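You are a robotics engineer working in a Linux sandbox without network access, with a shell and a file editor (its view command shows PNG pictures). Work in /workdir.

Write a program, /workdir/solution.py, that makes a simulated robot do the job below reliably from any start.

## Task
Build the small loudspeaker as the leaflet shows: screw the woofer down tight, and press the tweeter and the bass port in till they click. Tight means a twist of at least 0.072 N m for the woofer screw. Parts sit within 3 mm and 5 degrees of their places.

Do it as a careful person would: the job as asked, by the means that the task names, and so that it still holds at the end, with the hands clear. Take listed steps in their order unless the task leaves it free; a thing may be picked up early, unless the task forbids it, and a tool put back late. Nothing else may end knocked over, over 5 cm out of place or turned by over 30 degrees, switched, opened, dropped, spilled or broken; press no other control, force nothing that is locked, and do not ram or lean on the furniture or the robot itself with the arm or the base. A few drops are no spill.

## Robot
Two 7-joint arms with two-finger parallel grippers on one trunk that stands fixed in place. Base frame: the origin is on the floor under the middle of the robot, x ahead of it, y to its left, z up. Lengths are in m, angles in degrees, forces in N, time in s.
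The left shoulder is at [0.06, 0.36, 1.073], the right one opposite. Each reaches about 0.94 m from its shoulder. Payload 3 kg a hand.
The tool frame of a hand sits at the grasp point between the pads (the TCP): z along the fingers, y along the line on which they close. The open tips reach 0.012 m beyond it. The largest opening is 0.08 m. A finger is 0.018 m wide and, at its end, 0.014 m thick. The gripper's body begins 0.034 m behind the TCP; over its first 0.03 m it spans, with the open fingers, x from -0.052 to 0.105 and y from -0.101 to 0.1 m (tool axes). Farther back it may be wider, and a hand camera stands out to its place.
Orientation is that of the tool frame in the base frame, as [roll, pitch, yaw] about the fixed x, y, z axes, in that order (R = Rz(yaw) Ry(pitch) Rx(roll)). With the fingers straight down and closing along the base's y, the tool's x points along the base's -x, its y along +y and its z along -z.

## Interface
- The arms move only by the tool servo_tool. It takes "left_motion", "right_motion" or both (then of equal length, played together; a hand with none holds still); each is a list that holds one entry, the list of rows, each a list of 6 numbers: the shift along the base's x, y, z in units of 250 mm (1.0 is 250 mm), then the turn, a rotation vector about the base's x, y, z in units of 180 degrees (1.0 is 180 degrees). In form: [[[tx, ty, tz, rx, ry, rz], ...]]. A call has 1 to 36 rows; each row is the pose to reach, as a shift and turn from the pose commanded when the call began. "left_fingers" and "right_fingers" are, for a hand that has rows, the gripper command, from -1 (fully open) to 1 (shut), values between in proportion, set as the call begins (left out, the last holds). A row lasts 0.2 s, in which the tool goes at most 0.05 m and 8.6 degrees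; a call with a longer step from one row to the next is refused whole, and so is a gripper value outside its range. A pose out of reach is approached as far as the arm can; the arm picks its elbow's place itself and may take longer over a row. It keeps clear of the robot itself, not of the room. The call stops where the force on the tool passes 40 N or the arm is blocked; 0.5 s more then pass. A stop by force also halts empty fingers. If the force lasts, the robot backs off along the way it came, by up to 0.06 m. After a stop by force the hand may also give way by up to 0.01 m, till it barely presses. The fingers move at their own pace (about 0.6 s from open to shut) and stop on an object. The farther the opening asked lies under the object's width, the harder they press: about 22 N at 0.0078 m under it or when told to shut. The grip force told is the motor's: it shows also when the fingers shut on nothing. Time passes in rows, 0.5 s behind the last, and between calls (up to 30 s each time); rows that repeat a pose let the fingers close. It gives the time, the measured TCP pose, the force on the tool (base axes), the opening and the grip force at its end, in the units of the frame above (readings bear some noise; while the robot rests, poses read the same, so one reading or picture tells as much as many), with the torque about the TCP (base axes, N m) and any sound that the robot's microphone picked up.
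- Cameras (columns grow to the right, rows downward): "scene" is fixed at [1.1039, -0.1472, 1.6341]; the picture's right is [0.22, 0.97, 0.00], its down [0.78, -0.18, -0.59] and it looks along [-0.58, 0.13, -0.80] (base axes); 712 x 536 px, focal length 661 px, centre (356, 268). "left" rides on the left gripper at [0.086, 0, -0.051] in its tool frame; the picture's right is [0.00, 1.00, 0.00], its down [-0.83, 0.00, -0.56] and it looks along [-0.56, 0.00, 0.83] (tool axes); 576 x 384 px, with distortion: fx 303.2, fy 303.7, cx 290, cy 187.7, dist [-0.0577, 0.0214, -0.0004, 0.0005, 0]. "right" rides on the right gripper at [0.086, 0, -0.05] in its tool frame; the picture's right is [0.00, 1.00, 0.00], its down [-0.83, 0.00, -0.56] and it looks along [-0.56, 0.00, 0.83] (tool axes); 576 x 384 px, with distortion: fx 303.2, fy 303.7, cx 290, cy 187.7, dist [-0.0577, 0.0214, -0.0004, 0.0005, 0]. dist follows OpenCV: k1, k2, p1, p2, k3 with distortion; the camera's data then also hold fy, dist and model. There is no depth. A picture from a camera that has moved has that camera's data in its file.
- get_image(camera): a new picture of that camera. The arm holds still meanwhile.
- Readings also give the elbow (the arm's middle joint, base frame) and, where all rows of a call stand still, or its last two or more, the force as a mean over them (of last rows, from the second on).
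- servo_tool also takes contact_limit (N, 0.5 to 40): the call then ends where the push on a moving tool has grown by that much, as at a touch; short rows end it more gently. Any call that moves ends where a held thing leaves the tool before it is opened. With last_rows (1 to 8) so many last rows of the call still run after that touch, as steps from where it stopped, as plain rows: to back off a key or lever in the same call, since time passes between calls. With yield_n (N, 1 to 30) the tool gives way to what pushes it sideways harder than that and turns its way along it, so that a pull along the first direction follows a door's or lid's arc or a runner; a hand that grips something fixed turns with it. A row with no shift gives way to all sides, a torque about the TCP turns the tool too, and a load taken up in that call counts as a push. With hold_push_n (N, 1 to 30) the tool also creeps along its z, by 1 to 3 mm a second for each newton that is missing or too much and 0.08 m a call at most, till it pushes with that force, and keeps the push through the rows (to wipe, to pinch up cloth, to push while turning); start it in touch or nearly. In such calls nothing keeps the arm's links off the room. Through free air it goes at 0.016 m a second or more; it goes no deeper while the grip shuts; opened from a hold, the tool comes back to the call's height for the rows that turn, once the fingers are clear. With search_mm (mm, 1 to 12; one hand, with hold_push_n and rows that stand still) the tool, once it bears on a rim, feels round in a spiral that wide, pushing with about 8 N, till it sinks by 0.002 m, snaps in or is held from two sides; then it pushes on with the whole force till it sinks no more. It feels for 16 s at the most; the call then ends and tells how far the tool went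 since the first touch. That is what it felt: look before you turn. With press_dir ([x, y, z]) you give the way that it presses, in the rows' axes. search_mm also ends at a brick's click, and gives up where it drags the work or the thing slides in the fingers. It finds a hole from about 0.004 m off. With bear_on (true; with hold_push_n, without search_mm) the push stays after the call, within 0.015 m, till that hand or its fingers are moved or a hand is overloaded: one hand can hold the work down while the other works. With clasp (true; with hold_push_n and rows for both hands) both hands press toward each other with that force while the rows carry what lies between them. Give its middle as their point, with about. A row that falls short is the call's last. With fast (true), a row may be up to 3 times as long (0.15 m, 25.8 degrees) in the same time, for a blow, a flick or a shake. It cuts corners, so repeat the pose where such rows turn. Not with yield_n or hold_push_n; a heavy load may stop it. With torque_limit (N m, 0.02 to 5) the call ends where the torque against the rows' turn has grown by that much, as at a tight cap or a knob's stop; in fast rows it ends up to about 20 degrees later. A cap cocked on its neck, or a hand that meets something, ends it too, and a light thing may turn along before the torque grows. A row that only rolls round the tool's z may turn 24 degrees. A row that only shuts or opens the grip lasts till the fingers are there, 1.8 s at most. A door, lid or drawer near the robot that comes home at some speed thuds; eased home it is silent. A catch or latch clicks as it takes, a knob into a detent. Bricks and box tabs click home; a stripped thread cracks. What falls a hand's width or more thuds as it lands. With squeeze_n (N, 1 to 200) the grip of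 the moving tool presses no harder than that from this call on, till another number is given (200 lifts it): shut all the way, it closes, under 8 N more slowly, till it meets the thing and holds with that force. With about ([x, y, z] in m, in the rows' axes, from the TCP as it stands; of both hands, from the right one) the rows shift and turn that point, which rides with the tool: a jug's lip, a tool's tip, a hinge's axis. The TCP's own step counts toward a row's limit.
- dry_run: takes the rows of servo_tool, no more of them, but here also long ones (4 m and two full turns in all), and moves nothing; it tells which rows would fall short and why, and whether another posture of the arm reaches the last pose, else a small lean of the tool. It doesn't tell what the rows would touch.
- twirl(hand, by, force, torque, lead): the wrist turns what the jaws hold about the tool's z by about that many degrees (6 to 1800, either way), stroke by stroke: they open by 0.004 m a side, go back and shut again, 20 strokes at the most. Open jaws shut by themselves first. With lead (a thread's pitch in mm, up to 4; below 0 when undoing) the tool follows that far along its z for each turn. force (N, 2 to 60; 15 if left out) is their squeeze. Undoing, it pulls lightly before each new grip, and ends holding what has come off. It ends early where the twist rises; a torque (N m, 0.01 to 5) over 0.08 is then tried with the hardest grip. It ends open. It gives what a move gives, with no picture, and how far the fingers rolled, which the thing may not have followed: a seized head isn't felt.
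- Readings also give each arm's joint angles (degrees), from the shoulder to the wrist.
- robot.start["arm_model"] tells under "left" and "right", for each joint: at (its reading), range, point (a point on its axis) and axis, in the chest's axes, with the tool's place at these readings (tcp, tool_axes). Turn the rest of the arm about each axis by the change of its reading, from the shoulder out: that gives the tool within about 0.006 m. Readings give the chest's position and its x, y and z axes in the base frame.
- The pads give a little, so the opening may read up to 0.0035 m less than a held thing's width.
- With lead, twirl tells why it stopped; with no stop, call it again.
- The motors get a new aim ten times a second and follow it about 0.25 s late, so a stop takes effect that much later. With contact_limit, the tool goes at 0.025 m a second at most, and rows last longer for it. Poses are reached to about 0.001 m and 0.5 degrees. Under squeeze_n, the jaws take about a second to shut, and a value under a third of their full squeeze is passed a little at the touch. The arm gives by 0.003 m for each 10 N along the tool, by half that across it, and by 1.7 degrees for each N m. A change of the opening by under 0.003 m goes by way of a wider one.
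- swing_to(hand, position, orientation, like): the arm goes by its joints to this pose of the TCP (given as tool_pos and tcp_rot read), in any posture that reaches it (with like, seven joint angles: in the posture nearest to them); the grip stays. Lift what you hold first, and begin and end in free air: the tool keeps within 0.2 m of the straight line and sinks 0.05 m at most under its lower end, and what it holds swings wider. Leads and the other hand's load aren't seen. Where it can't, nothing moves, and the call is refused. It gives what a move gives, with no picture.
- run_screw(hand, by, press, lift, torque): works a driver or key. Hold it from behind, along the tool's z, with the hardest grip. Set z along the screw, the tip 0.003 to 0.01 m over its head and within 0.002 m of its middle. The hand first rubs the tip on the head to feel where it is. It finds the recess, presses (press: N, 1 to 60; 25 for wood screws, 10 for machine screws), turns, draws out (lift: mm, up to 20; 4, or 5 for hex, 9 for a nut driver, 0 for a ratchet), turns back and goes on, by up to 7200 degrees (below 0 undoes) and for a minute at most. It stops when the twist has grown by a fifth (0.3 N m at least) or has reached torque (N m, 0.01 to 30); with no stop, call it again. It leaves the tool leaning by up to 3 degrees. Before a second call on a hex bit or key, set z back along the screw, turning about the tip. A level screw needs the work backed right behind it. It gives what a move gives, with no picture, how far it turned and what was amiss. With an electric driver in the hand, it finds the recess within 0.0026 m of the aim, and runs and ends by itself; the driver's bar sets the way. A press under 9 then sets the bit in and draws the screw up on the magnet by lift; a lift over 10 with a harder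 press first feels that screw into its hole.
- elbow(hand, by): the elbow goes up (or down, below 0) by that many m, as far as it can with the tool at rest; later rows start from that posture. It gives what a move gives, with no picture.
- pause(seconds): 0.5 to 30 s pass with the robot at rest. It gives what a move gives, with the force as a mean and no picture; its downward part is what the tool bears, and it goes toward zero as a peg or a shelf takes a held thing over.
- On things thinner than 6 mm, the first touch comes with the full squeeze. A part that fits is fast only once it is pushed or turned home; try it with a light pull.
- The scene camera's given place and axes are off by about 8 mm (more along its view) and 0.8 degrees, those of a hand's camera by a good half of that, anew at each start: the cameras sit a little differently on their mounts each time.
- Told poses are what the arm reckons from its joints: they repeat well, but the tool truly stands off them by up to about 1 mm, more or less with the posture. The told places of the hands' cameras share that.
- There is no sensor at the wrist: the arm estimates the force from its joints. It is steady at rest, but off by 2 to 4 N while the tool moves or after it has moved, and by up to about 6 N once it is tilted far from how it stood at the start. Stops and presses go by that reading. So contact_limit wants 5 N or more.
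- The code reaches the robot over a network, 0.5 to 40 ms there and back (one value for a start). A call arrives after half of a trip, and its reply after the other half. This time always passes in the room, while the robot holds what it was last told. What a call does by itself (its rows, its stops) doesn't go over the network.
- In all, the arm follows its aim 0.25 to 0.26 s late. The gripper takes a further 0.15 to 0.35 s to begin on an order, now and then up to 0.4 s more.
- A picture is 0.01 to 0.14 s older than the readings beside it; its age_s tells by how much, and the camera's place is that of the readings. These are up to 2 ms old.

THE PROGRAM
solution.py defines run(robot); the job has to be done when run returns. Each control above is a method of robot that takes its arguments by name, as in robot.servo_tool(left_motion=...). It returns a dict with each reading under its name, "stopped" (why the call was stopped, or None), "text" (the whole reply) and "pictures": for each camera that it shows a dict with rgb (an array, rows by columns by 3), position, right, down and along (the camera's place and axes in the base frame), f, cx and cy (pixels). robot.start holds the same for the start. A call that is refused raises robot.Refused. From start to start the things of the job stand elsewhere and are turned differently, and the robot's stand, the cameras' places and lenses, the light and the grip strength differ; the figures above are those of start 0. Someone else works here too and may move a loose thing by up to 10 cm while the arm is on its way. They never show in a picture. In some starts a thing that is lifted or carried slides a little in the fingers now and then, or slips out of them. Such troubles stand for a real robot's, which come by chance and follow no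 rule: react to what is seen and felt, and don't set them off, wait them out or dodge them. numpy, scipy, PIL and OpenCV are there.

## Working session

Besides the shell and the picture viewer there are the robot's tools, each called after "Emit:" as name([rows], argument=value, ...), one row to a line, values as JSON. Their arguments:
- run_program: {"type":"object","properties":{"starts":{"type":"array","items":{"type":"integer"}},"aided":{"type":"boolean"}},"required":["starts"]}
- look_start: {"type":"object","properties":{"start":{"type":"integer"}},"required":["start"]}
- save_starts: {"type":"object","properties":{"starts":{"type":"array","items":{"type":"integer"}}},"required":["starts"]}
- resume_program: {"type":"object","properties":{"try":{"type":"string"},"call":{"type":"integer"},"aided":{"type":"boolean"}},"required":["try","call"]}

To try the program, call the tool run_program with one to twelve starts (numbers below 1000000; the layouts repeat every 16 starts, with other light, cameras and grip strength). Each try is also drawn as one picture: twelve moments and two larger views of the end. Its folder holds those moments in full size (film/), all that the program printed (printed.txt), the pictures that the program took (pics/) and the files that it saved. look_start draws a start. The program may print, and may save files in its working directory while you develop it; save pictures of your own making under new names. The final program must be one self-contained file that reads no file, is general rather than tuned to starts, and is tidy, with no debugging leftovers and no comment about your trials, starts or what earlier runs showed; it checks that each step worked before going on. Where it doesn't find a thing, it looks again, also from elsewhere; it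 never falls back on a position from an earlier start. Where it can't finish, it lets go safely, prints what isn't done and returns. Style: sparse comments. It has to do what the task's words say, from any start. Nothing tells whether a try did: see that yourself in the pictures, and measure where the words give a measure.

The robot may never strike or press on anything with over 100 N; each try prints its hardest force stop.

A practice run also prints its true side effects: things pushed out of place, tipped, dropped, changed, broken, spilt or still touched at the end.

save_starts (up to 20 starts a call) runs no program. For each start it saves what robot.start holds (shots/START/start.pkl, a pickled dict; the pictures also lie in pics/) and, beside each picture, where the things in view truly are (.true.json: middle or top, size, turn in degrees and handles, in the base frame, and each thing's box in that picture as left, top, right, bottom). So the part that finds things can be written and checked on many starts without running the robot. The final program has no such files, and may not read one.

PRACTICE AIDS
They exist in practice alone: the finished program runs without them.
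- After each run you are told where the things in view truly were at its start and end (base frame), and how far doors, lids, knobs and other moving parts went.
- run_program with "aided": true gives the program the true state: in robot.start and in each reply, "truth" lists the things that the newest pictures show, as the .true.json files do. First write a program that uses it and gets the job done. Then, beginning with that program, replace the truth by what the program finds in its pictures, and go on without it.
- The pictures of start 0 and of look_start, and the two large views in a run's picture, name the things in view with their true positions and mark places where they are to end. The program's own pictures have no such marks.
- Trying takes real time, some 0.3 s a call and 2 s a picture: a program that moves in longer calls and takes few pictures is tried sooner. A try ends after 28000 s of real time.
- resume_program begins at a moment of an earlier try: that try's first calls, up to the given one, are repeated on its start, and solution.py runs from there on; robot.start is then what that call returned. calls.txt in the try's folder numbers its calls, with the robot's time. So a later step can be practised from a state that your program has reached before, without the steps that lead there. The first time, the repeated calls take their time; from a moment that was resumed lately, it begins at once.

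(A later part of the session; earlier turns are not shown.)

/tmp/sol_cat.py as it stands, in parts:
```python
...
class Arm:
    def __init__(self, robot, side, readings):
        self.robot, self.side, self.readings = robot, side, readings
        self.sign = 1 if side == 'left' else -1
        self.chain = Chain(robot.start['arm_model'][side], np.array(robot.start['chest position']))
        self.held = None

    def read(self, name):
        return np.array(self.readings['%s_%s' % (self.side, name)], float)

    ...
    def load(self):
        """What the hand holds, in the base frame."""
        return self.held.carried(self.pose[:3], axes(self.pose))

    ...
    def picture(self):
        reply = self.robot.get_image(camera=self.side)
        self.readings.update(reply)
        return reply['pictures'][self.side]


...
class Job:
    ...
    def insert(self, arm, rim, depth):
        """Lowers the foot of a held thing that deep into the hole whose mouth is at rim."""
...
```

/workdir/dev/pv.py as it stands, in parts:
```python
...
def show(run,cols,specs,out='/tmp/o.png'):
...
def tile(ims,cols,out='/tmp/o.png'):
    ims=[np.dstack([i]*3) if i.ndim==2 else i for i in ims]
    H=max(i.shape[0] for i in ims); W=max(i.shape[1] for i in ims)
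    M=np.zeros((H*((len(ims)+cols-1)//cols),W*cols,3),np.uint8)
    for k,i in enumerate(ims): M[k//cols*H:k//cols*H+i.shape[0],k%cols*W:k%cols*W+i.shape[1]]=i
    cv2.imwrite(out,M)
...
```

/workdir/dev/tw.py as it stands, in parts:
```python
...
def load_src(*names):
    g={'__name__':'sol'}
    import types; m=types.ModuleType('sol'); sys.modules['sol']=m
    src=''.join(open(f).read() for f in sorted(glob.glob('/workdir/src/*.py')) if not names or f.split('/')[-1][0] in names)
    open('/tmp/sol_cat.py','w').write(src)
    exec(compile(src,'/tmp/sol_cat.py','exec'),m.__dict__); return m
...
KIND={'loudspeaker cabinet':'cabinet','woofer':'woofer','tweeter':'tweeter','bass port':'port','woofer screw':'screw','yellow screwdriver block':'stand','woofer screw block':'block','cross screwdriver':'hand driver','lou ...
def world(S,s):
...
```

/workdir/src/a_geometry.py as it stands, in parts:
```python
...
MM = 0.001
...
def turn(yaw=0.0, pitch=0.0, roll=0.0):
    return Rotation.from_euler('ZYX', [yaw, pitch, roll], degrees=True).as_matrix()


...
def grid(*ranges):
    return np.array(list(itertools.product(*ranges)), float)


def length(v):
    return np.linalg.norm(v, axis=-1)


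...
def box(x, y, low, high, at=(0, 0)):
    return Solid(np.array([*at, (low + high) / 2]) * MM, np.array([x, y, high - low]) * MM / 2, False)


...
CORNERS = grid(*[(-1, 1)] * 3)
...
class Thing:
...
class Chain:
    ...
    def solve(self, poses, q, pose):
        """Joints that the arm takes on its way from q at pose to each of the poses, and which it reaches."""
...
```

View /tmp/o.png

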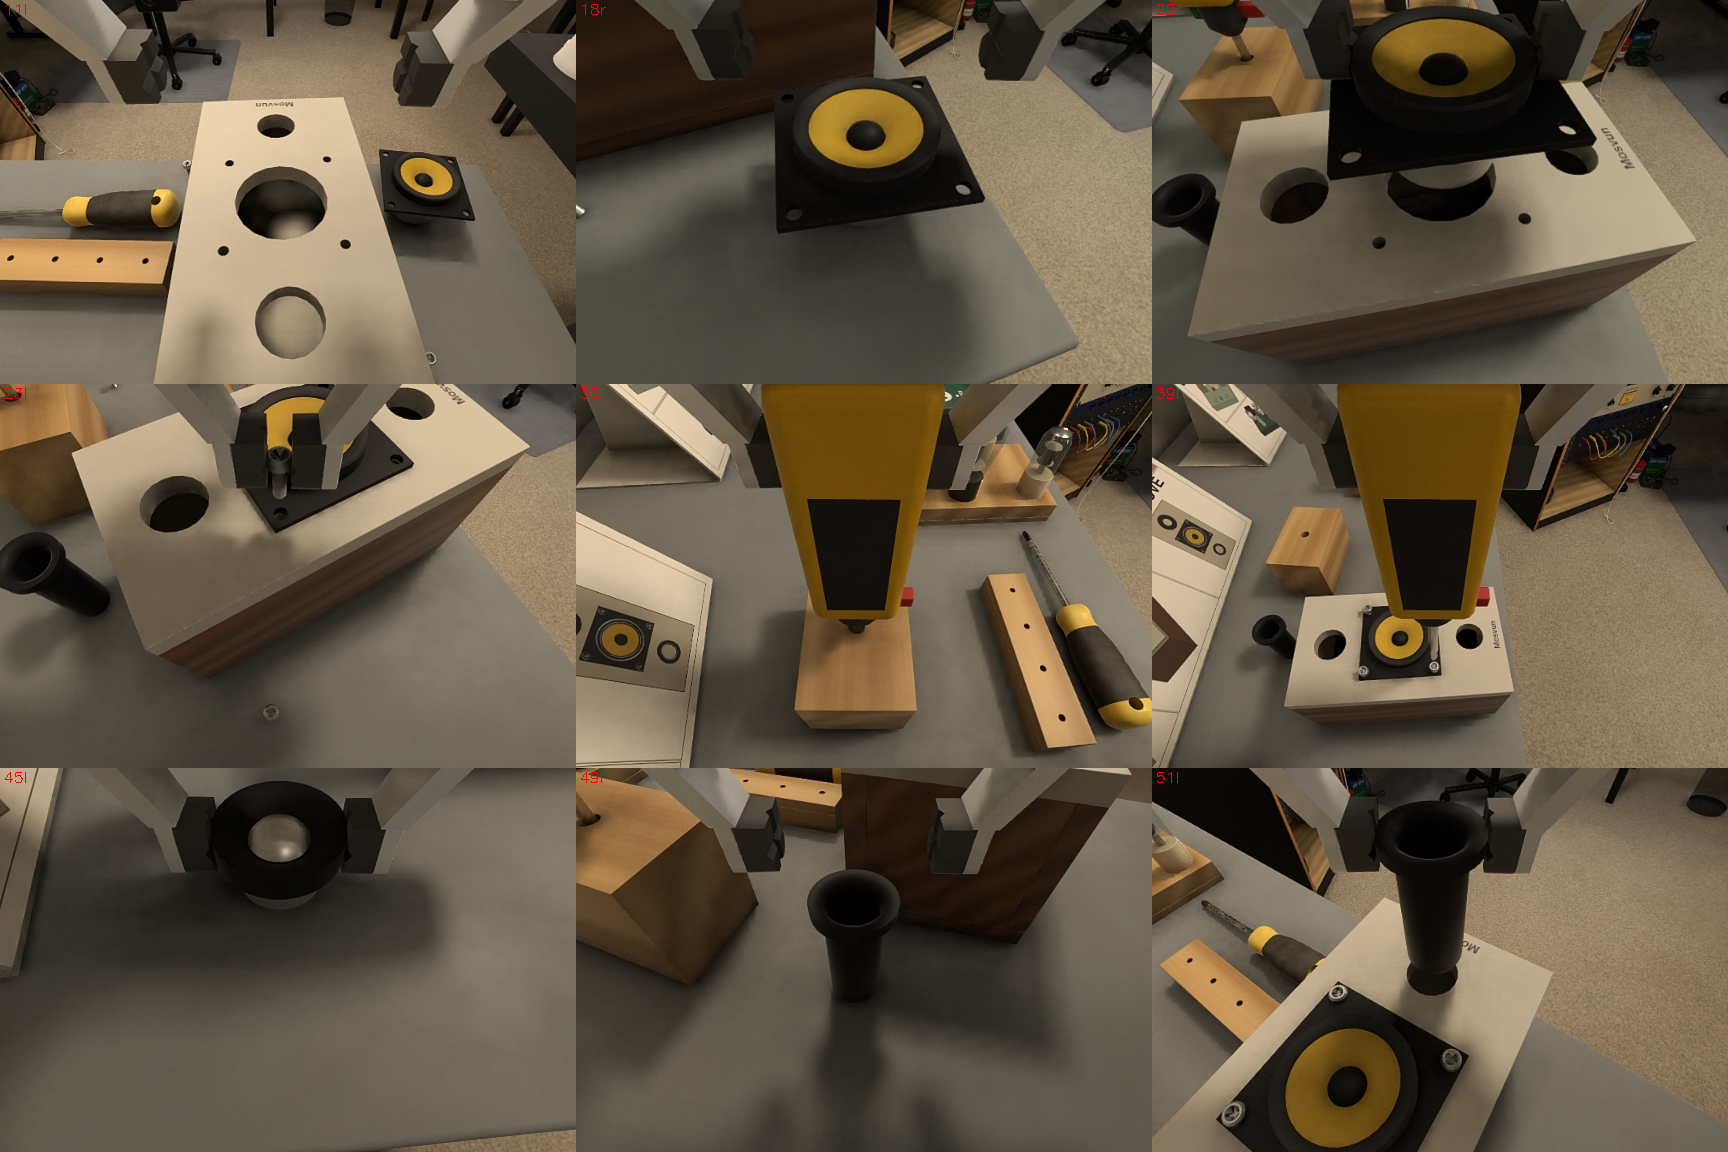

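```bash
cd /workdir && cat > src/d1_looks.py <<'E'


# ---------------------------------------------------------------- what things look like

# Brightness and warmth (red less blue); metal may show as anything.
PAINTS = {'grey': (0.55, 0.05), 'black': (0.1, 0.0), 'hole': (0.1, 0.0), 'beige': (1.0, 0.15), 'yellow': (0.55, 0.75),
          'wood': (0.62, 0.5), 'walnut': (0.2, 0.2), 'red': (0.3, 0.5), 'metal': (0.6, 0.0), 'finger': (0.0, 0.0)}
COLOURS = np.array(list(PAINTS.values()))
GREY, METAL, FINGER = (list(PAINTS).index(name) for name in ('grey', 'metal', 'finger'))


def lathe(paint, *profile, at=(0, 0)):
    """The bands of a turned shape, from (radius, height) pairs in mm."""
    return [(paint, (*at, r0, z0, r1, z1 + 0.01 * (z0 == z1))) for (r0, z0), (r1, z1) in zip(profile, profile[1:])]


def spots(paint, across, height, places):
    return [face for at in places for face in lathe(paint, (0, height + 0.05), (across / 2, height + 0.05), at=at)]


def brick(paint, *size, at=(0, 0)):
    return [(paint, box(*size, at))]


class Look:
    """A thing's painted faces and the edges that they may show."""

    def __init__(self, spacing, *groups):
        faces = sorted(sum(groups, []), key=lambda face: isinstance(face[1], Solid))
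        self.paints = np.array([list(PAINTS).index(paint) for paint, _ in faces])
        self.bands = np.array([shape for _, shape in faces if not isinstance(shape, Solid)]).reshape(-1, 6) * MM
        bricks = [shape for _, shape in faces if isinstance(shape, Solid)]
        self.middles = np.array([shape.middle for shape in bricks]).reshape(-1, 3)
        self.halves = np.array([shape.half for shape in bricks]).reshape(-1, 3)
        self.spacing = spacing * MM
        edges = []
        for x, y, r, z in np.unique(np.vstack([self.bands[:, :4], self.bands[:, [0, 1, 4, 5]]]), axis=0):
            if r:
                angles = np.linspace(0, 2 * np.pi, max(12, int(2 * np.pi * r / self.spacing)), endpoint=False)
                c, s = np.cos(angles), np.sin(angles)
                edges.append(np.c_[x + r * c, y + r * s, z + 0 * c, -s, c, 0 * c])
        for middle, half in zip(self.middles, self.halves):
            edges += [self.line(middle + a * half, middle + b * half)
                      for a, b in itertools.combinations(CORNERS, 2) if a @ b == 1]
        self.edges = np.vstack(edges)
        low, high = self.edges[:, :3].min(0), self.edges[:, :3].max(0)
        self.centre, self.radius = (low + high) / 2, length(high - low) / 2

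    def line(self, a, b):
        count = int(length(b - a) / self.spacing) + 1
        points = a + np.outer(np.arange(count) + 0.5, b - a) / count
        return np.c_[points, np.tile((b - a) / length(b - a), (count, 1))]

    def contours(self, eye):
        """Points and directions of the edges, with the limbs of the round faces as seen from eye."""
        edges = [self.edges]
        for x, y, r0, z0, r1, z1 in self.bands[np.abs(self.bands[:, 5] - self.bands[:, 3]) > 1.5 * MM]:
            share = (r0 + (r1 - r0) * (eye[2] - z0) / (z1 - z0)) / np.hypot(eye[0] - x, eye[1] - y)
            for side in (-1, 1) if abs(share) < 1 else ():
                angle = np.arctan2(eye[1] - y, eye[0] - x) + side * np.arccos(share)
                edges.append(self.line(*(np.array([x + r * np.cos(angle), y + r * np.sin(angle), z])
                                         for r, z in ((r0, z0), (r1, z1)))))
        return np.hsplit(np.vstack(edges), 2)

    def cast(self, eye, rays):
        """How far along each ray the first face lies, and which one it is."""
        x, y, r0, z0, r1, z1 = self.bands.T
        dx, dy, dz = rays.T[..., None]
        slope = (r1 - r0) / (z1 - z0)
        r = r0 + slope * (eye[2] - z0)
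        a = dx ** 2 + dy ** 2 - (slope * dz) ** 2
        b = (eye[0] - x) * dx + (eye[1] - y) * dy - r * slope * dz
        with np.errstate(all='ignore'):
            root = np.sqrt(b * b - a * ((eye[0] - x) ** 2 + (eye[1] - y) ** 2 - r * r))
            both = np.array([root - b, -root - b]) / a
            z = eye[2] + both * dz
            bands = np.where((both > 0) & ((z - z0) * (z - z1) <= 0), both, np.inf).min(0)
            middle, half = (self.middles - eye) / rays[:, None], np.abs(self.halves / rays[:, None])
            enter, leave = (middle - half).max(2), (middle + half).min(2)
        depths = np.c_[bands, np.where((enter < leave) & (enter > 0), enter, np.inf)]
        return depths.min(1), depths.argmin(1)


SQUARE = grid((-1, 1), (-1, 1))
LOOKS = {
    'cabinet': Look(3, brick('walnut', 110, 200, 0, 92), brick('beige', 110, 200, 92, 100),
                    spots('hole', 52, 100, [(0, 0)]), spots('hole', 30, 100, [(0, 67.5)]),
                    spots('hole', 26, 100, [(0, -67.5)]), spots('hole', 5, 100, SQUARE * 31)),
    'woofer': Look(2.5, lathe('grey', (0, 0), (19, 0), (19, 16)), lathe('black', (19, 16), (24, 34)),
                   brick('black', 74, 74, 34, 37), spots('metal', 5.5, 37, SQUARE * 31),
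                   lathe('black', (29, 37), (29, 44), (26, 46), (22.5, 44)), lathe('yellow', (22.5, 44), (7.5, 38)),
                   lathe('black', (7.5, 38), (6, 41), (3, 43), (0, 43.5))),
    'tweeter': Look(2, lathe('grey', (0, 0), (14, 0), (14, 13)),
                    lathe('black', (14, 13), (21, 13), (21, 24), (19, 25), (9.5, 19)),
                    lathe('metal', (9.5, 19), (7, 22.5), (0, 24.5))),
    'port': Look(2, lathe('black', (0, 0), (12.5, 0), (12.5, 60), (18, 60), (18, 64), (16, 65), (0, 64))),
    'screw': Look(0.8, lathe('metal', (0, 0), (2, 0), (2, 16), (4.25, 16), (4.25, 20), (2.5, 20), (0, 18))),
    'driver': Look(3, lathe('metal', (0, 0), (3, 8), (3, 70)), lathe('black', (3, 70), (11, 74), (11, 86)),
                   brick('yellow', 42, 32, 86, 220), brick('yellow', 32, 42, 86, 220),
                   *[lathe('yellow', (0, 86), (5, 86), (5, 220), (0, 220), at=at) for at in SQUARE * 16],
                   brick('black', 42.6, 28, 94, 165), brick('red', 10, 10, 97, 107, at=(0, -26))),
    'stand': Look(3, brick('wood', 105, 70, 0, 70), spots('hole', 8, 70, [(0, 0)])),
    'block': Look(3, brick('wood', 144, 36, 0, 24), spots('hole', 5, 24, grid((-54, -18, 18, 54), (0,)))),
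    'hand driver': Look(3, lathe('yellow', (0, 0), (9, 1), (14, 8), (15, 18)),
                        lathe('black', (15, 18), (16, 45), (11, 82)), lathe('yellow', (11, 82), (12, 98), (3, 106)),
                        lathe('metal', (3, 106), (3, 195), (0, 204))),
    'rack': Look(4, brick('wood', 118, 222, 0, 26)),
    'leaflet': Look(6, brick('beige', 426, 308, -2, 0, at=(0, 154))),
    'finger': Look(9, brick('finger', 20, 16, -10, 13, at=(0, 7.5)), brick('finger', 23, 26, -45, -6, at=(0, 18))),
}
E
cat > src/d2_fitting.py <<'E'


# ---------------------------------------------------------------- fitting models to pictures

REACH = np.arange(-12, 13)


class View:
    """A picture of a hand's camera; mount is the shared estimate of how that camera sits off its told place."""

    def __init__(self, picture, mount, fingers):
        self.mount, self.fingers = mount, fingers
        self.told = np.array(picture['position'], float)
        self.told_axes = Rotation.from_matrix(np.array([picture[key] for key in ('right', 'down', 'along')]).T)
        self.focal = np.array([picture['f'], picture.get('fy', picture['f'])])
        self.centre = np.array([picture['cx'], picture['cy']])
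        self.lens = picture.get('dist', np.zeros(5))
        self.rgb = cv2.GaussianBlur(picture['rgb'].astype(np.float32), (0, 0), 0.7)
        self.grey = self.rgb.mean(2)
        self.size = np.array(self.grey.shape[::-1])
        self.level = cv2.GaussianBlur(self.grey, (0, 0), 4) + 10
        self.slopes = np.dstack([cv2.Scharr(channel, -1, *way) / 32 for way in ((1, 0), (0, 1))
                                 for channel in (self.grey, self.rgb[..., 0] - self.rgb[..., 2])])
        self.settle()

    def settle(self):
        self.eye = self.told + self.told_axes.apply(self.mount[:3])
        self.axes = (self.told_axes * Rotation.from_rotvec(self.mount[3:])).as_matrix()

    def pixels(self, points):
        x, y, z = np.moveaxis((points - self.eye) @ self.axes, -1, 0)
        x, y = x / z.clip(MM), y / z.clip(MM)
        r = np.minimum(x * x + y * y, 4)
        k1, k2, p1, p2, k3 = self.lens
        scale = 1 + r * (k1 + r * (k2 + r * k3)) + 2 * p1 * y + 2 * p2 * x
        return np.stack([x * scale + p2 * r, y * scale + p1 * r], -1) * self.focal + self.centre

    def shows(self, pixels, margin=3):
        return ((pixels > margin) & (pixels < self.size - 1 - margin)).all(-1)

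    def cast(self, things, rays):
        """Depth, paint and a number for the face that each ray meets first."""
        depths, paints, faces = np.full(len(rays), np.inf), np.full(len(rays), GREY), np.full(len(rays), -1)
        for number, thing in enumerate(things + self.fingers):
            look = LOOKS[thing.kind]
            to = thing.world(look.centre) - self.eye
            near = np.flatnonzero(to @ to - (rays @ to) ** 2 < look.radius ** 2)
            if len(near):
                depth, face = look.cast((self.eye - thing.p) @ thing.R, rays[near] @ thing.R)
                first = depth < depths[near]
                near, face = near[first], face[first]
                depths[near], paints[near], faces[near] = depth[first], look.paints[face], face + 100 * number
        return depths, paints, faces


def sample(image, pixels):
    return cv2.remap(image, pixels.astype(np.float32), None, cv2.INTER_LINEAR)


class Edges:
    """The edges that a thing should show in a view, among other things."""

    def __init__(self, view, thing, others, every=1):
        points, ways = LOOKS[thing.kind].contours((view.eye - thing.p) @ thing.R)
        points, ways = thing.world(points[::every]), ways[::every] @ thing.R.T
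        keep = view.shows(view.pixels(points))
        points, ways = points[keep], ways[keep]
        far = length(points - view.eye)
        rays = (points - view.eye) / far[:, None]
        aside = np.cross(ways, rays)
        aside /= length(aside)[:, None]
        depths, paints, faces = (part.reshape(2, -1) for part in view.cast(
            [thing, *others], np.vstack([rays - 4e-4 * aside, rays + 4e-4 * aside])))
        metal = (paints == METAL).any(0)
        contrast = (COLOURS[paints[1]] - COLOURS[paints[0]]) * [1, 1.5]
        keep = (np.where(metal, faces[0] != faces[1], length(contrast) > 0.2) & (paints != FINGER).all(0)
                & (np.abs(depths.min(0) - far) < 4 * MM))
        self.view, self.points, self.metal = view, points[keep], metal[keep]
        self.contrast = contrast[keep] / length(contrast[keep])[:, None].clip(1e-9)
        self.at = view.pixels(self.points)
        self.rates = (view.pixels(self.points[:, None] + 1e-5 * np.eye(3)) - self.at[:, None]) / 1e-5
        across = np.einsum('nk,nkj->nj', ways[keep], self.rates)[:, ::-1] * [1, -1]
        sign = np.sign(np.einsum('nk,nkj,nj->n', aside[keep], self.rates, across))
        self.across = across * (sign / length(across))[:, None]

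    def __len__(self):
        return len(self.points)

    def answers(self, pixels):
        """How clearly the picture shows each edge at some pixels (edges, pixels, 2)."""
        slopes = sample(self.view.slopes, pixels) / sample(self.view.level, self.at[:, None]).clip(10)[..., None]
        u, v = self.across.T[..., None, None].astype(np.float32)
        across, along = slopes[..., :2] * u + slopes[..., 2:] * v, slopes[..., :2] * v - slopes[..., 2:] * u
        contrast = np.where(self.metal[:, None], [1, 0], self.contrast)[:, None]
        across, along = (across * contrast).sum(2), (along * contrast).sum(2)
        return np.where(self.metal[:, None], np.abs(across), across) - 0.7 * np.abs(along)

    def peaks(self):
        """Where (px) and how clearly the picture has edges like these nearby."""
        answers = self.answers(self.at[:, None] + REACH[:, None] * self.across[:, None])
        before, at, after = answers[:, :-2], answers[:, 1:-1], answers[:, 2:]
        peak = (at > before) & (at >= after)
        return REACH[1:-1] + peak * 0.5 * (after - before) / (2 * at - before - after).clip(1e-9), peak * clearness(at)

    def pulls(self, p, R):
        """Pixels that the edges move for a shift along and a turn about the axes of a frame."""
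        pull = np.einsum('nkj,nj->nk', self.rates, self.across)
        return np.c_[pull @ R, np.cross(self.points - p, pull) @ R]


def clearness(answers):
    square = answers.clip(0) ** 2
    return square / (square + 0.04 ** 2)


def settle(pulls, offsets, strengths, spread, start, widths):
    """The change that best lays edges on their peaks, given its expected spread round start; and each edge's match."""
    change = np.zeros(len(spread))
    scaled = pulls * spread
    for width in widths:
        shares = strengths * np.exp(-0.5 * ((offsets - (pulls @ change)[:, None]) / width) ** 2)
        shares /= shares.sum(1, keepdims=True) + 0.1
        weights = 0.2 / max(width, 1) ** 2
        change = start + spread * np.linalg.solve(
            scaled.T @ (scaled * shares.sum(1)[:, None]) * weights + np.eye(len(spread)),
            scaled.T @ (shares * (offsets - (pulls @ start)[:, None])).sum(1) * weights)
    return change, (strengths * np.exp(-0.5 * (offsets - (pulls @ change)[:, None]) ** 2)).max(1)


def nudged(thing, change, p, R):
    spin = Rotation.from_rotvec(R @ change[3:]).as_matrix()
    return Thing(thing.kind, p + R @ change[:3] + spin @ (thing.p - p), spin @ thing.R)


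def spread_of(*mm_and_degrees):
    return np.array(mm_and_degrees) * np.repeat([MM, np.pi / 180], 3)


def refine(thing, views, others, spread, frame=None, width=3):
    """The pose near a thing's that fits the views best, the share of its edges that show, and their number."""
    p, R = frame or (thing.world(LOOKS[thing.kind].centre), np.eye(3))
    total = np.zeros(6)
    for widths in (np.geomspace(width, 1.2, 8), np.geomspace(1.5, 0.8, 4)):
        edges = [each for each in (Edges(view, nudged(thing, total, p, R), others) for view in views) if len(each)]
        if not edges:
            return thing, 0.0, 0
        offsets, strengths = np.concatenate([each.peaks() for each in edges], 1)
        change, match = settle(np.vstack([each.pulls(p + R @ total[:3], R) for each in edges]),
                               offsets, strengths, spread, -total, widths)
        total += change
    return nudged(thing, total, p, R), match.mean(), len(match)


def slide(thing, views, others, shifts, every=1):
    """The best of some shifts of a thing, and the share of its edges that show there."""
    total, count = np.zeros(len(shifts)), 10
    for view in views:
        edges = Edges(view, thing, others, every)
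        if len(edges):
            total += clearness(edges.answers(edges.at[:, None] + shifts @ edges.rates)).sum(0)
            count += len(edges)
    return total.max() / count, replace(thing, p=thing.p + shifts[total.argmax()])
E
cat > dev/vis.py <<'E'
import sys; sys.path.insert(0,'/workdir/dev')
from tw import *; import cv2,os; from pv import tile
S=load_src()
np.set_printoptions(precision=2,suppress=True,linewidth=170)
MID={'cabinet':.05,'woofer':.023,'tweeter':.0125,'port':.0325,'screw':.01,'stand':.035,'block':.012,'hand driver':.015,'leaflet':.133,'driver':.153,'rack':.013}
KIND['valve rack']='rack'
def pk(run,n): return pickle.load(open('/workdir/runs/%s/p%03d.pkl'%(run,n),'rb'))
def count(run): return len(glob.glob('/workdir/runs/%s/p*.pkl'%run))
def tool(d):
    L=d['last']; s=d['side']; return np.array(L[s+'_tool_pos']),S.Rotation.from_euler('xyz',L[s+'_tcp_rot'],degrees=True).as_matrix(),L[s+'_grip_width']
def view(d,mounts):
    p,R,w=tool(d)
    F=[S.Thing('finger',p+R[:,1]*s*w/2,R*[s,s,1]) for s in(-1,1)]
    return S.View(d['pic'],mounts[d['side']],F)
def true_things(d):
    out=[]
    for t in d['last']['truth']:
        k=KIND.get(t['name'])
        if not k: continue
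        p=np.array(t['centre'])-S.UP*MID[k]; R=S.turn(t['yaw'])
        if abs(p[2]-.73)<.0011: p[2]=.73
        if k=='driver':
            sh=[x for x in d['last']['truth'] if x['name'].endswith('shaft')]
            if sh: p=np.array(sh[0]['pivot'])
        if k=='hand driver': p=p-R[:,0]*0.102+S.UP*.0155; R=R@S.turn(0,90)
        if k=='leaflet': p=p-R[:,1]*0.0965; R=R@S.turn(0,0,60)
        th=S.Thing(k,p,R); th.true_tilt=t.get('tilt',0); out.append(th)
    return out
def overlay(v,things,sel=None,k=2,crop=None,gain=1,raw=None):
    im=cv2.resize(np.clip((v.rgb if raw is None else raw)[...,::-1]*gain,0,255).astype(np.uint8),None,fx=k,fy=k,interpolation=cv2.INTER_CUBIC); A=[]
    for t in sel or things:
        e=S.Edges(v,t,[o for o in things if o is not t])
        if not len(e): continue
        o,s=e.peaks(); m=(s*np.exp(-.5*o**2)).max(1); A.append(e.at)
        for u,x in zip(e.at,m): cv2.circle(im,tuple(int(c) for c in np.round((u+.5)*k-.5)),1 if k>1.5 else 0,(0,255,0) if x>.4 else (0,0,255),-1)
    if crop and A:
        A=np.vstack(A); c=((A.min(0)+A.max(0))/2*k).astype(int); im=cv2.copyMakeBorder(im,crop,crop,crop,crop,0); im=im[c[1]+crop//2:c[1]+crop*3//2,c[0]+crop//2:c[0]+crop*3//2]
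    return np.ascontiguousarray(im[::-1,::-1])
E
cat > /tmp/a.py <<'E'
import sys; sys.path.insert(0,'dev')
from vis import *
run='035_start30'; M={'left':np.zeros(6),'right':np.zeros(6)}
ims=[]
for n in (3,11):
    d=pk(run,n); v=view(d,M); T=true_things(d); t0=time.time(); ims.append(overlay(v,T,k=1.6)); print(time.time()-t0)
tile(ims,2)
E
python /tmp/a.py
```

```text
0.03866696357727051
0.024559974670410156
```

View /tmp/o.png

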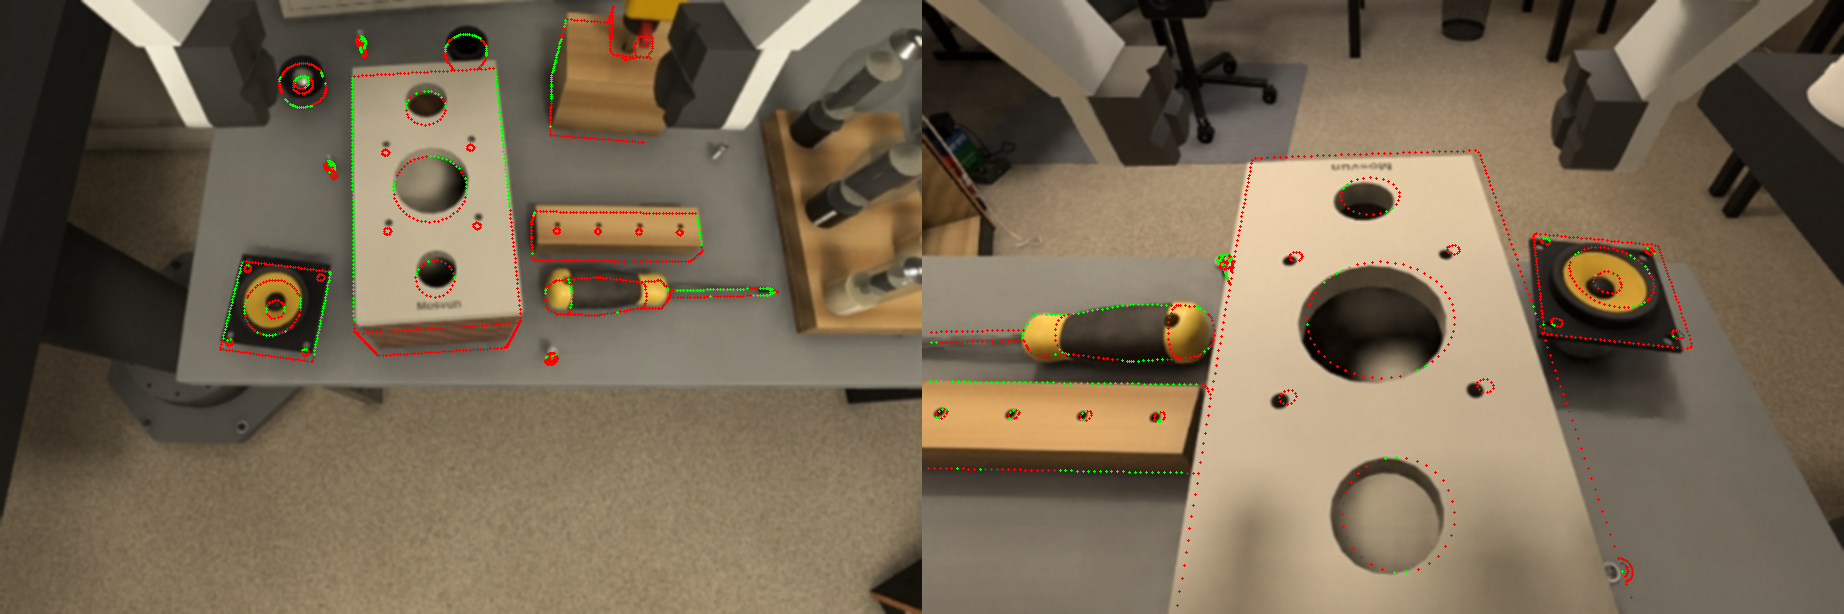

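```bash
cd /workdir && cat >> src/d2_fitting.py <<'E'


def calibrated(cabinet, views, others, width):
    """Fits the cameras' mounts together with the cabinet, which it returns."""
    mounts = list({id(view.mount): view.mount for view in views}.values())
    spread = np.concatenate([spread_of(20, 20, 0, 0, 0, 5)] + [spread_of(4, 4, 4, 0.5, 0.5, 0.5)] * len(mounts))
    for width in np.geomspace(width, 1, 4):
        edges = [each for each in (Edges(view, cabinet, others) for view in views) if len(each)]
        pulls = np.vstack([np.hstack([each.pulls(cabinet.p, np.eye(3))] + [
            -each.pulls(each.view.eye, each.view.axes) * (each.view.mount is mount) for mount in mounts])
            for each in edges])
        change, _ = settle(pulls, *np.concatenate([each.peaks() for each in edges], 1), spread,
                           -np.concatenate([np.zeros(6), *mounts]), np.geomspace(width, max(width / 2, 0.8), 6))
        cabinet = nudged(cabinet, change[:6], cabinet.p, np.eye(3))
        for mount, step in zip(mounts, change[6:].reshape(-1, 6)):
            mount += step
        for view in views:
            view.settle()
    return cabinet
E
cat > dev/cal.py <<'E'
from vis import *
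runs=sorted(os.path.basename(r) for r in glob.glob('/workdir/runs/0[23][0-9]_start*') if count(os.path.basename(r))>=17 and os.path.basename(r)>='034')
out={}
for run in runs:
    M={'left':np.zeros(6),'right':np.zeros(6)}; D=[pk(run,n) for n in range(1,18)]; V=[view(d,M) for d in D]
    T=[]
    for d in D:
        for t in true_things(d):
            if not any(o.kind==t.kind and S.length(o.p-t.p)<.01 for o in T): T.append(t)
    cab=[t for t in T if t.kind=='cabinet'][0]; O=[t for t in T if t is not cab]; t0=time.time()
    c=S.calibrated(cab,V[:9],O,5); m1=np.concatenate([M['left'],M['right']]).copy()
    c=S.calibrated(c,V,O,3); u=np.repeat([1000,57.3],3)
    res=[]
    for v in V[9:]:
        f,sc,n=S.refine(c,[v],O,S.spread_of(3,3,3,0,0,1)); res.append([*(f.p-c.p)*1000,f.yaw-c.yaw,sc])
    res=np.array(res)
    print(run,'cab',(c.p-cab.p)[:2]*1000,round(c.yaw-cab.yaw,1),'L',M['left']*u,'R',M['right']*u,'far-all',np.abs((m1-np.r_[M['left'],M['right']])*np.r_[u,u]).max().round(1),'rms',np.sqrt((res[:,:4]**2).mean(0)),'sc',res[:,4].min().round(2),round(time.time()-t0,1))
    out[run]=(M,(c.p,c.R),[(t.kind,t.p,t.R) for t in O])
pickle.dump(out,open('/workdir/dev/cal.pkl','wb'))
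E
cd dev && python cal.py
```

```text
034_start10 cab [0.06 0.21] 0.7 L [-0.31 -2.29 -4.03  0.42 -0.59  0.27] R [ 6.44 -2.66 -6.26 -0.37  0.1  -0.45] far-all 2.9 rms [0.65 0.8  0.37 0.1 ] sc 0.58 0.5
034_start5 cab [-0.71  1.04] -0.2 L [ 1.54 -1.73 -0.23 -0.12 -0.65  0.1 ] R [-1.57 -2.79 -1.62  0.14  0.14 -0.01] far-all 5.8 rms [1.79 1.34 0.56 0.33] sc 0.66 0.5
034_start6 cab [ 0.19 -0.22] 0.3 L [-0.86 -4.94 -4.91 -0.1  -0.36 -0.14] R [ 4.49 -0.57 -7.13  0.25  0.05  0.12] far-all 3.5 rms [0.81 0.25 0.37 0.13] sc 0.69 0.4
034_start7 cab [-0.07 -0.82] -0.3 L [-2.66  2.42  1.26  0.68  0.29  0.33] R [-6.78  0.44 -1.48  0.25  0.4   0.01] far-all 5.3 rms [1.01 0.43 0.35 0.18] sc 0.64 0.5
034_start8 cab [ 0.81 -0.16] -0.0 L [ 0.28 -1.92  1.74 -0.07  0.29  0.5 ] R [-4.35  0.64 -7.67 -0.19  0.19 -0.15] far-all 1.7 rms [0.83 0.81 0.89 0.24] sc 0.65 0.5
034_start9 cab [-0.32 -0.04] 0.3 L [-2.    1.1   0.49  0.13  0.64 -0.46] R [ 4.04  4.37 -8.86 -0.69 -0.05 -0.63] far-all 3.4 rms [0.49 0.58 0.37 0.11] sc 0.64 0.5
035_start27 cab [0.27 0.6 ] 0.1 L [  0.17  -3.79 -12.84  -0.27  -0.58   0.06] R [ 0.15 -0.85 -6.97 -0.22  0.3   0.05] far-all 1.1 rms [0.51 0.59 0.45 0.19] sc 0.69 0.5
035_start28 cab [ 0.16 -0.04] 0.0 L [ 6.28  1.44  1.13 -0.24  0.54 -0.57] R [ 0.05 -0.79  1.37 -0.01 -0.23  0.3 ] far-all 2.5 rms [0.15 0.77 0.35 0.08] sc 0.64 0.5
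035_start29 cab [-0.21 -0.63] -0.2 L [-3.23  1.51  3.27 -0.02  0.71  0.51] R [-1.34  0.26  0.36  0.07  0.48  0.17] far-all 3.7 rms [0.17 0.34 0.48 0.12] sc 0.61 0.5
035_start30 cab [0.07 0.36] 0.2 L [-3.28  0.65 -2.63 -0.13  0.21 -0.29] R [ 1.87 -5.12  1.07  0.09 -0.09  0.16] far-all 3.3 rms [0.37 0.45 0.3  0.08] sc 0.7 0.5
035_start31 cab [ 0.19 -0.53] -0.3 L [-2.13  1.19  1.7   0.09  0.22  0.21] R [-2.88 -2.22 -1.62 -0.17  0.03 -0.29] far-all 3.2 rms [0.28 0.38 0.4  0.19] sc 0.64 0.5
035_start37 cab [0.09 0.05] -0.0 L [-2.19 -1.74  6.95 -0.16 -0.1  -0.01] R [ -0.12   1.34 -11.91  -0.11   0.23   0.06] far-all 5.3 rms [0.24 0.57 0.4  0.1 ] sc 0.66 0.5
```

```bash
cd /workdir/dev && sed -i 's/spread_of(4, 4, 4, 0.5, 0.5, 0.5)/spread_of(4, 4, 8, 0.5, 0.5, 0.5)/' ../src/d2_fitting.py && cat > /tmp/a.py <<'E'
import sys; sys.path.insert(0,'/workdir/dev')
from vis import *
C=pickle.load(open('/workdir/dev/cal.pkl','rb'))
for run in ('034_start5','035_start37'):
  M,c,O=C[run]; c=S.Thing('cabinet',*c); O=[S.Thing(*o) for o in O]; ims=[]
  for n in range(1,18):
    d=pk(run,n); v=view(d,M); f,sc,k=S.refine(c,[v],O,S.spread_of(3,3,3,0,0,1),width=4)
    print(n,d['side'][0],(f.p-c.p)*1000,round(f.yaw-c.yaw,2),round(sc,2),end=' | ' if n%3 else '\n')
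    if n in(10,12,14,16): ims.append(overlay(v,[c]+O,[c],k=1.3))
  print()
  if run=='034_start5': tile(ims,2)
E
python /tmp/a.py
```

```text
1 r [-0.28  0.22  0.32] 0.13 0.71 | 2 r [ 1.48  0.66 -1.44] 0.21 0.68 | 3 r [ 0.09 -0.67  0.77] 0.13 0.84
4 r [0.07 0.22 1.07] 0.15 0.79 | 5 r [-1.13  1.58 -5.2 ] 0.1 0.72 | 6 l [ 0.69 -2.37  0.78] -0.26 0.7
7 l [ 0.39  0.25 -0.29] -0.31 0.77 | 8 l [1.92 0.66 0.85] -0.28 0.67 | 9 l [ 1.36  0.53 -5.73] 0.17 0.74
10 l [ 3.99 -2.62  1.1 ] -0.35 0.8 | 11 l [ 3.06  0.92 -0.58] -0.66 0.89 | 12 l [-0.07 -0.1   0.28] -0.16 0.86
13 l [ 0.14 -2.55 -0.31] -0.41 0.67 | 14 r [-0.4  -0.09  0.18] 0.15 0.88 | 15 r [-0.11 -0.07 -0.03] 0.24 0.86
16 r [-0.48  0.12  0.73] 0.2 0.84 | 17 r [ 0.09 -0.18 -0.51] 0.11 0.66 | 
1 r [-0.61  0.81  0.04] 0.17 0.77 | 2 r [ 1.34  1.07 -1.95] 0.21 0.7 | 3 r [0.17 0.05 0.46] 0.09 0.9
4 r [-1.02  0.84 -0.29] 0.13 0.78 | 5 r [-0.21  1.14 -3.36] 0.07 0.79 | 6 l [ 1.26 -1.62 -2.4 ] -0.18 0.74
7 l [-0.1  -1.2  -1.37] -0.06 0.76 | 8 l [ 0.22 -0.4   0.42] -0.19 0.76 | 9 l [-1.25 -0.12 -4.4 ] -0.24 0.73
10 l [ 0.12 -1.13  0.42] -0.07 0.9 | 11 l [ 0.09 -0.63  0.  ] -0.0 0.88 | 12 l [-0.32 -0.31  0.6 ] -0.01 0.87
13 l [ 0.5  -0.32 -0.57] -0.0 0.66 | 14 r [-0.23  0.42  0.21] 0.13 0.92 | 15 r [0.02 0.12 0.17] 0.1 0.9
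16 r [-0.15  0.33  0.08] 0.14 0.88 | 17 r [-0.09  0.61 -0.62] 0.12 0.67 | 
```

View /tmp/o.png

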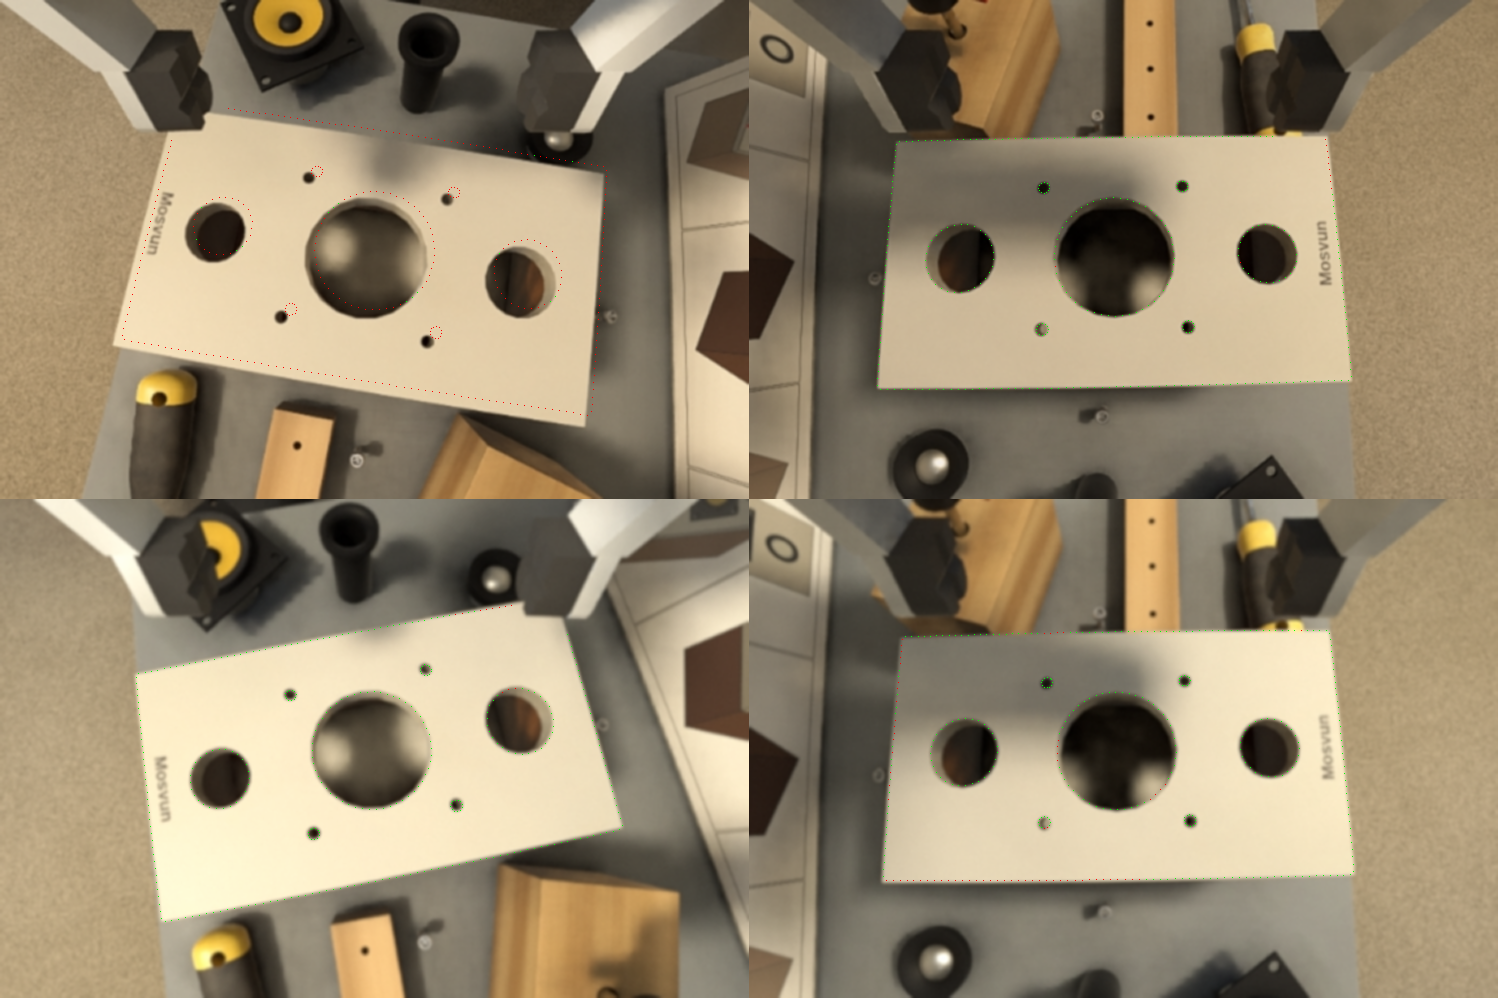

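```bash
cd /workdir && python - <<'E'
s=open('src/d2_fitting.py').read()
s=s[:s.index("def calibrated(")]+'''def calibrated(cabinet, views, others, reach):
    """Fits the cameras' mounts together with the cabinet, which it returns; views may be off by reach (mm)."""
    mounts = list({id(view.mount): view.mount for view in views}.values())
    spread = np.concatenate([spread_of(20, 20, 0, 0, 0, 5)] + [spread_of(4, 4, 8, 0.5, 0.5, 0.5)] * len(mounts))
    start = -np.concatenate([np.zeros(6), *mounts])
    steps = np.linspace(-reach, reach, 9)
    rows, misses = [np.eye(len(spread))], [np.zeros(len(spread))]
    for view in views:
        seen = slide(cabinet, [view], others, grid(steps, steps, steps[::2]) * MM, 3)[1]
        seen, share, _ = refine(seen, [view], others, spread_of(5, 5, 5, 0.5, 0.5, 2))
        if share > 0.45:
            edges = Edges(view, seen, others)
            miss = ((edges.at - view.pixels(cabinet.world((edges.points - seen.p) @ seen.R))) * edges.across).sum(1)
            pulls = np.hstack([edges.pulls(cabinet.p, np.eye(3))]
                              + [-edges.pulls(view.eye, view.axes) * (view.mount is mount) for mount in mounts])
            rows.append(0.15 * pulls * spread)
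            misses.append(0.15 * (miss - pulls @ start))
    change = start + spread * np.linalg.lstsq(np.vstack(rows), np.concatenate(misses), rcond=None)[0]
    for mount, step in zip(mounts, change[6:].reshape(-1, 6)):
        mount += step
    for view in views:
        view.settle()
    return nudged(cabinet, change[:6], cabinet.p, np.eye(3))
'''
open('src/d2_fitting.py','w').write(s)
s=open('dev/cal.py').read()
s=s.replace("c=S.calibrated(cab,V[:9],O,5)","c=S.calibrated(cab,V[:9],O,12)").replace("c=S.calibrated(c,V,O,3);","c=S.calibrated(c,V,O,6); c=S.calibrated(c,V,O,2);")
open('dev/cal.py','w').write(s)
E
cat > dev/dims.py <<'E'
# residuals of model edges, per edge group: dims.py kind [tagfilter]
from vis import *
from collections import defaultdict
C=pickle.load(open('/workdir/dev/cal.pkl','rb')); kind=sys.argv[1]; tagf=sys.argv[2] if len(sys.argv)>2 else ''
G=defaultdict(list); look=S.LOOKS[kind]; ims=[]; poses=[]; scores=[]
for run,(M,c,O) in C.items():
    for n in range(1,count(run)+1):
        d=pk(run,n)
        if d['side']=='scene' or not any(f in d['tag'] for f in tagf.split(',')): continue
        T=true_things(d); v=None
        for t in T:
            if t.kind!=kind or t.true_tilt>1: continue
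            v=v or view(d,M); O=[o for o in T if o is not t]
            big=kind in('hand driver','rack','leaflet','stand','block')
            f,sc,k=S.refine(t,[v],O,S.spread_of(*([.5,.5,.2,0,0,.5] if big else [1,1,.3,0,0,1])))
            if k<30 or sc<.2: continue
            scores.append(sc)
            e=S.Edges(v,f,O); o,s=e.peaks(); w=s*np.exp(-.5*(o/4)**2); j=w.argmax(1); i=np.arange(len(e)); off=o[i,j]; ok=w[i,j]>.2
            L=(e.points-f.p)@f.R*1000; pull=e.pulls(f.p,f.R)[:,:3]/1000
            for l,p,x,g,m in zip(L,pull,off,ok,s[i,j]):
                key=None
                for b in look.bands*1000:
                    r=np.hypot(*(l[:2]-b[:2]))
                    for (rr,zz) in (b[2:4],b[4:6]):
                        if abs(r-rr)<.01 and abs(l[2]-zz)<.02: key=('circ',round(rr,1),round(zz,1)); row=[p[:2]@(l[:2]-b[:2])/r,0,p[2]]
                if key is None:
                  for b in look.bands*1000:
                    r=np.hypot(*(l[:2]-b[:2]))
                    if min(b[3],b[5])<l[2]<max(b[3],b[5]) and abs(r-(b[2]+(b[4]-b[2])*(l[2]-b[3])/(b[5]-b[3])))<.01: key=('limb',round(b[2],1),round(b[3],1)); row=[p[:2]@(l[:2]-b[:2])/r,0,0]
                if key is None:
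                  for m_,h in zip(look.middles*1000,look.halves*1000):
                    q=l-m_; on=np.abs(np.abs(q)-h)<.01
                    if on.sum()==2 and (np.abs(q)<h+.01).all(): key=('edge',*[(round(abs(l[a]) if a<2 else l[a],1) if on[a] else '-') for a in range(3)]); row=p*on*[np.sign(q[0]),np.sign(q[1]),1]
                G[key].append([*row,x,g])
print(kind,'fits',len(scores),'score',np.percentile(scores,[5,50,95]))
for key,rows in sorted(G.items(),key=str):
    A=np.array(rows,float); found=A[:,4].mean(); A=A[A[:,4]>0]
    if len(A)<60: continue
    x=np.zeros(3)
    for it in range(20):
        r=A[:,3]-A[:,:3]@x; w=1/(1+(r/.8)**2); x=np.linalg.solve((A[:,:3].T*w)@A[:,:3]+np.eye(3)*2,(A[:,:3].T*w)@A[:,3])
    print(' '.join(map(str,key)).ljust(26),'n',len(A),'found %.2f'%found,'d(r|x,y,z)',x,'mad %.2f'%np.median(np.abs(r)))
E
cd dev && python cal.py | cut -d' ' -f1-200 | sed 's/L \[.*far-all/far-all/' && python dims.py cabinet add_view
```

```text
034_start10 cab [-0.28  0.39] 0.8 far-all 1.2 rms [0.78 0.77 0.38 0.08] sc 0.68 0.8
034_start5 cab [0.32 0.37] -0.5 far-all 2.7 rms [1.08 0.99 0.54 0.18] sc 0.66 0.8
034_start6 cab [ 0.17 -0.24] 0.3 far-all 2.6 rms [0.76 0.25 0.21 0.1 ] sc 0.69 0.8
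034_start7 cab [ 0.1  -0.71] -0.4 far-all 3.9 rms [0.95 0.59 0.46 0.17] sc 0.64 0.8
034_start8 cab [1.11 0.12] -0.1 far-all 2.2 rms [0.73 0.68 0.48 0.22] sc 0.63 0.8
034_start9 cab [-0.46 -0.09] 0.4 far-all 3.2 rms [0.53 0.59 0.54 0.09] sc 0.64 0.8
035_start27 cab [0.2  0.65] 0.1 far-all 3.2 rms [0.55 0.68 0.57 0.17] sc 0.7 0.8
035_start28 cab [ 0.17 -0.03] 0.0 far-all 1.3 rms [0.17 0.74 0.19 0.08] sc 0.64 0.8
035_start29 cab [-0.23 -0.71] -0.1 far-all 3.4 rms [0.18 0.33 0.46 0.11] sc 0.62 0.8
035_start30 cab [0.04 0.34] 0.2 far-all 2.1 rms [0.46 0.41 0.46 0.08] sc 0.7 0.8
035_start31 cab [ 0.14 -0.51] -0.2 far-all 2.2 rms [0.18 0.38 0.29 0.15] sc 0.64 0.8
035_start37 cab [ 0.06 -0.06] 0.1 far-all 3.0 rms [0.26 0.57 0.38 0.05] sc 0.66 0.8
cabinet fits 204 score [0.63 0.78 0.9 ]
circ 13.0 100.1            n 4536 found 1.00 d(r|x,y,z) [ 0.19  0.   -0.54] mad 0.32
circ 15.0 100.1            n 5223 found 1.00 d(r|x,y,z) [ 0.22  0.   -0.37] mad 0.30
circ 2.5 100.1             n 8168 found 1.00 d(r|x,y,z) [ 0.01  0.   -0.14] mad 0.22
circ 26.0 100.1            n 9248 found 1.00 d(r|x,y,z) [ 0.13  0.   -0.21] mad 0.27
edge - 100.0 0.0           n 1509 found 0.83 d(r|x,y,z) [0.   0.28 0.96] mad 0.50
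edge - 100.0 100.0         n 8293 found 0.99 d(r|x,y,z) [ 0.    0.12 -0.  ] mad 0.18
edge - 100.0 92.0          n 4310 found 1.00 d(r|x,y,z) [0.   0.11 0.79] mad 0.27
edge 55.0 - 0.0            n 5080 found 0.73 d(r|x,y,z) [ 2.67  0.   11.81] mad 0.47
edge 55.0 - 100.0          n 16159 found 0.99 d(r|x,y,z) [ 0.07  0.   -0.17] mad 0.12
edge 55.0 - 92.0           n 13418 found 1.00 d(r|x,y,z) [-0.54  0.   -2.1 ] mad 0.49
edge 55.0 100.0 -          n 5978 found 0.84 d(r|x,y,z) [ 0.32 -0.34  0.  ] mad 0.41
```

```bash
cd /workdir/dev && cat > ov.py <<'E'
# ov.py cols k crop gain run/n:kind[:fit] ...
from vis import *
C=pickle.load(open('/workdir/dev/cal.pkl','rb')); ims=[]
cols,k,crop,gain=int(sys.argv[1]),float(sys.argv[2]),int(sys.argv[3]),float(sys.argv[4])
for a in sys.argv[5:]:
    rn,kind,*rest=a.split(':'); run,n=rn.split('/'); run=[r for r in C if r.endswith('start'+run)][0]; d=pk(run,int(n)); v=view(d,C[run][0]); T=true_things(d)
    c=[t for t in T if t.kind==kind]; t=min(c,key=lambda t:S.length(t.p-tool(d)[0])); O=[o for o in T if o is not t]
    f,sc,_=S.refine(t,[v],O,S.spread_of(1,1,.3,0,0,1)) if rest!=['no'] else (t,0,0)
    g=d['pic']['rgb'].astype(float); g=255*(g/255)**(1/gain)
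    im=overlay(v,O+[f],[f],k=k,crop=crop,raw=g); cv2.putText(im,'%s %.2f'%(a,sc),(3,14),0,.5,(255,0,0),1); ims.append(im)
tile(ims,cols)
E
python ov.py 3 3 560 1.5 30/5:cabinet 30/9:cabinet 30/6:cabinet 30/18:woofer 28/18:woofer 30/20:woofer
```

```text
(no output)
```

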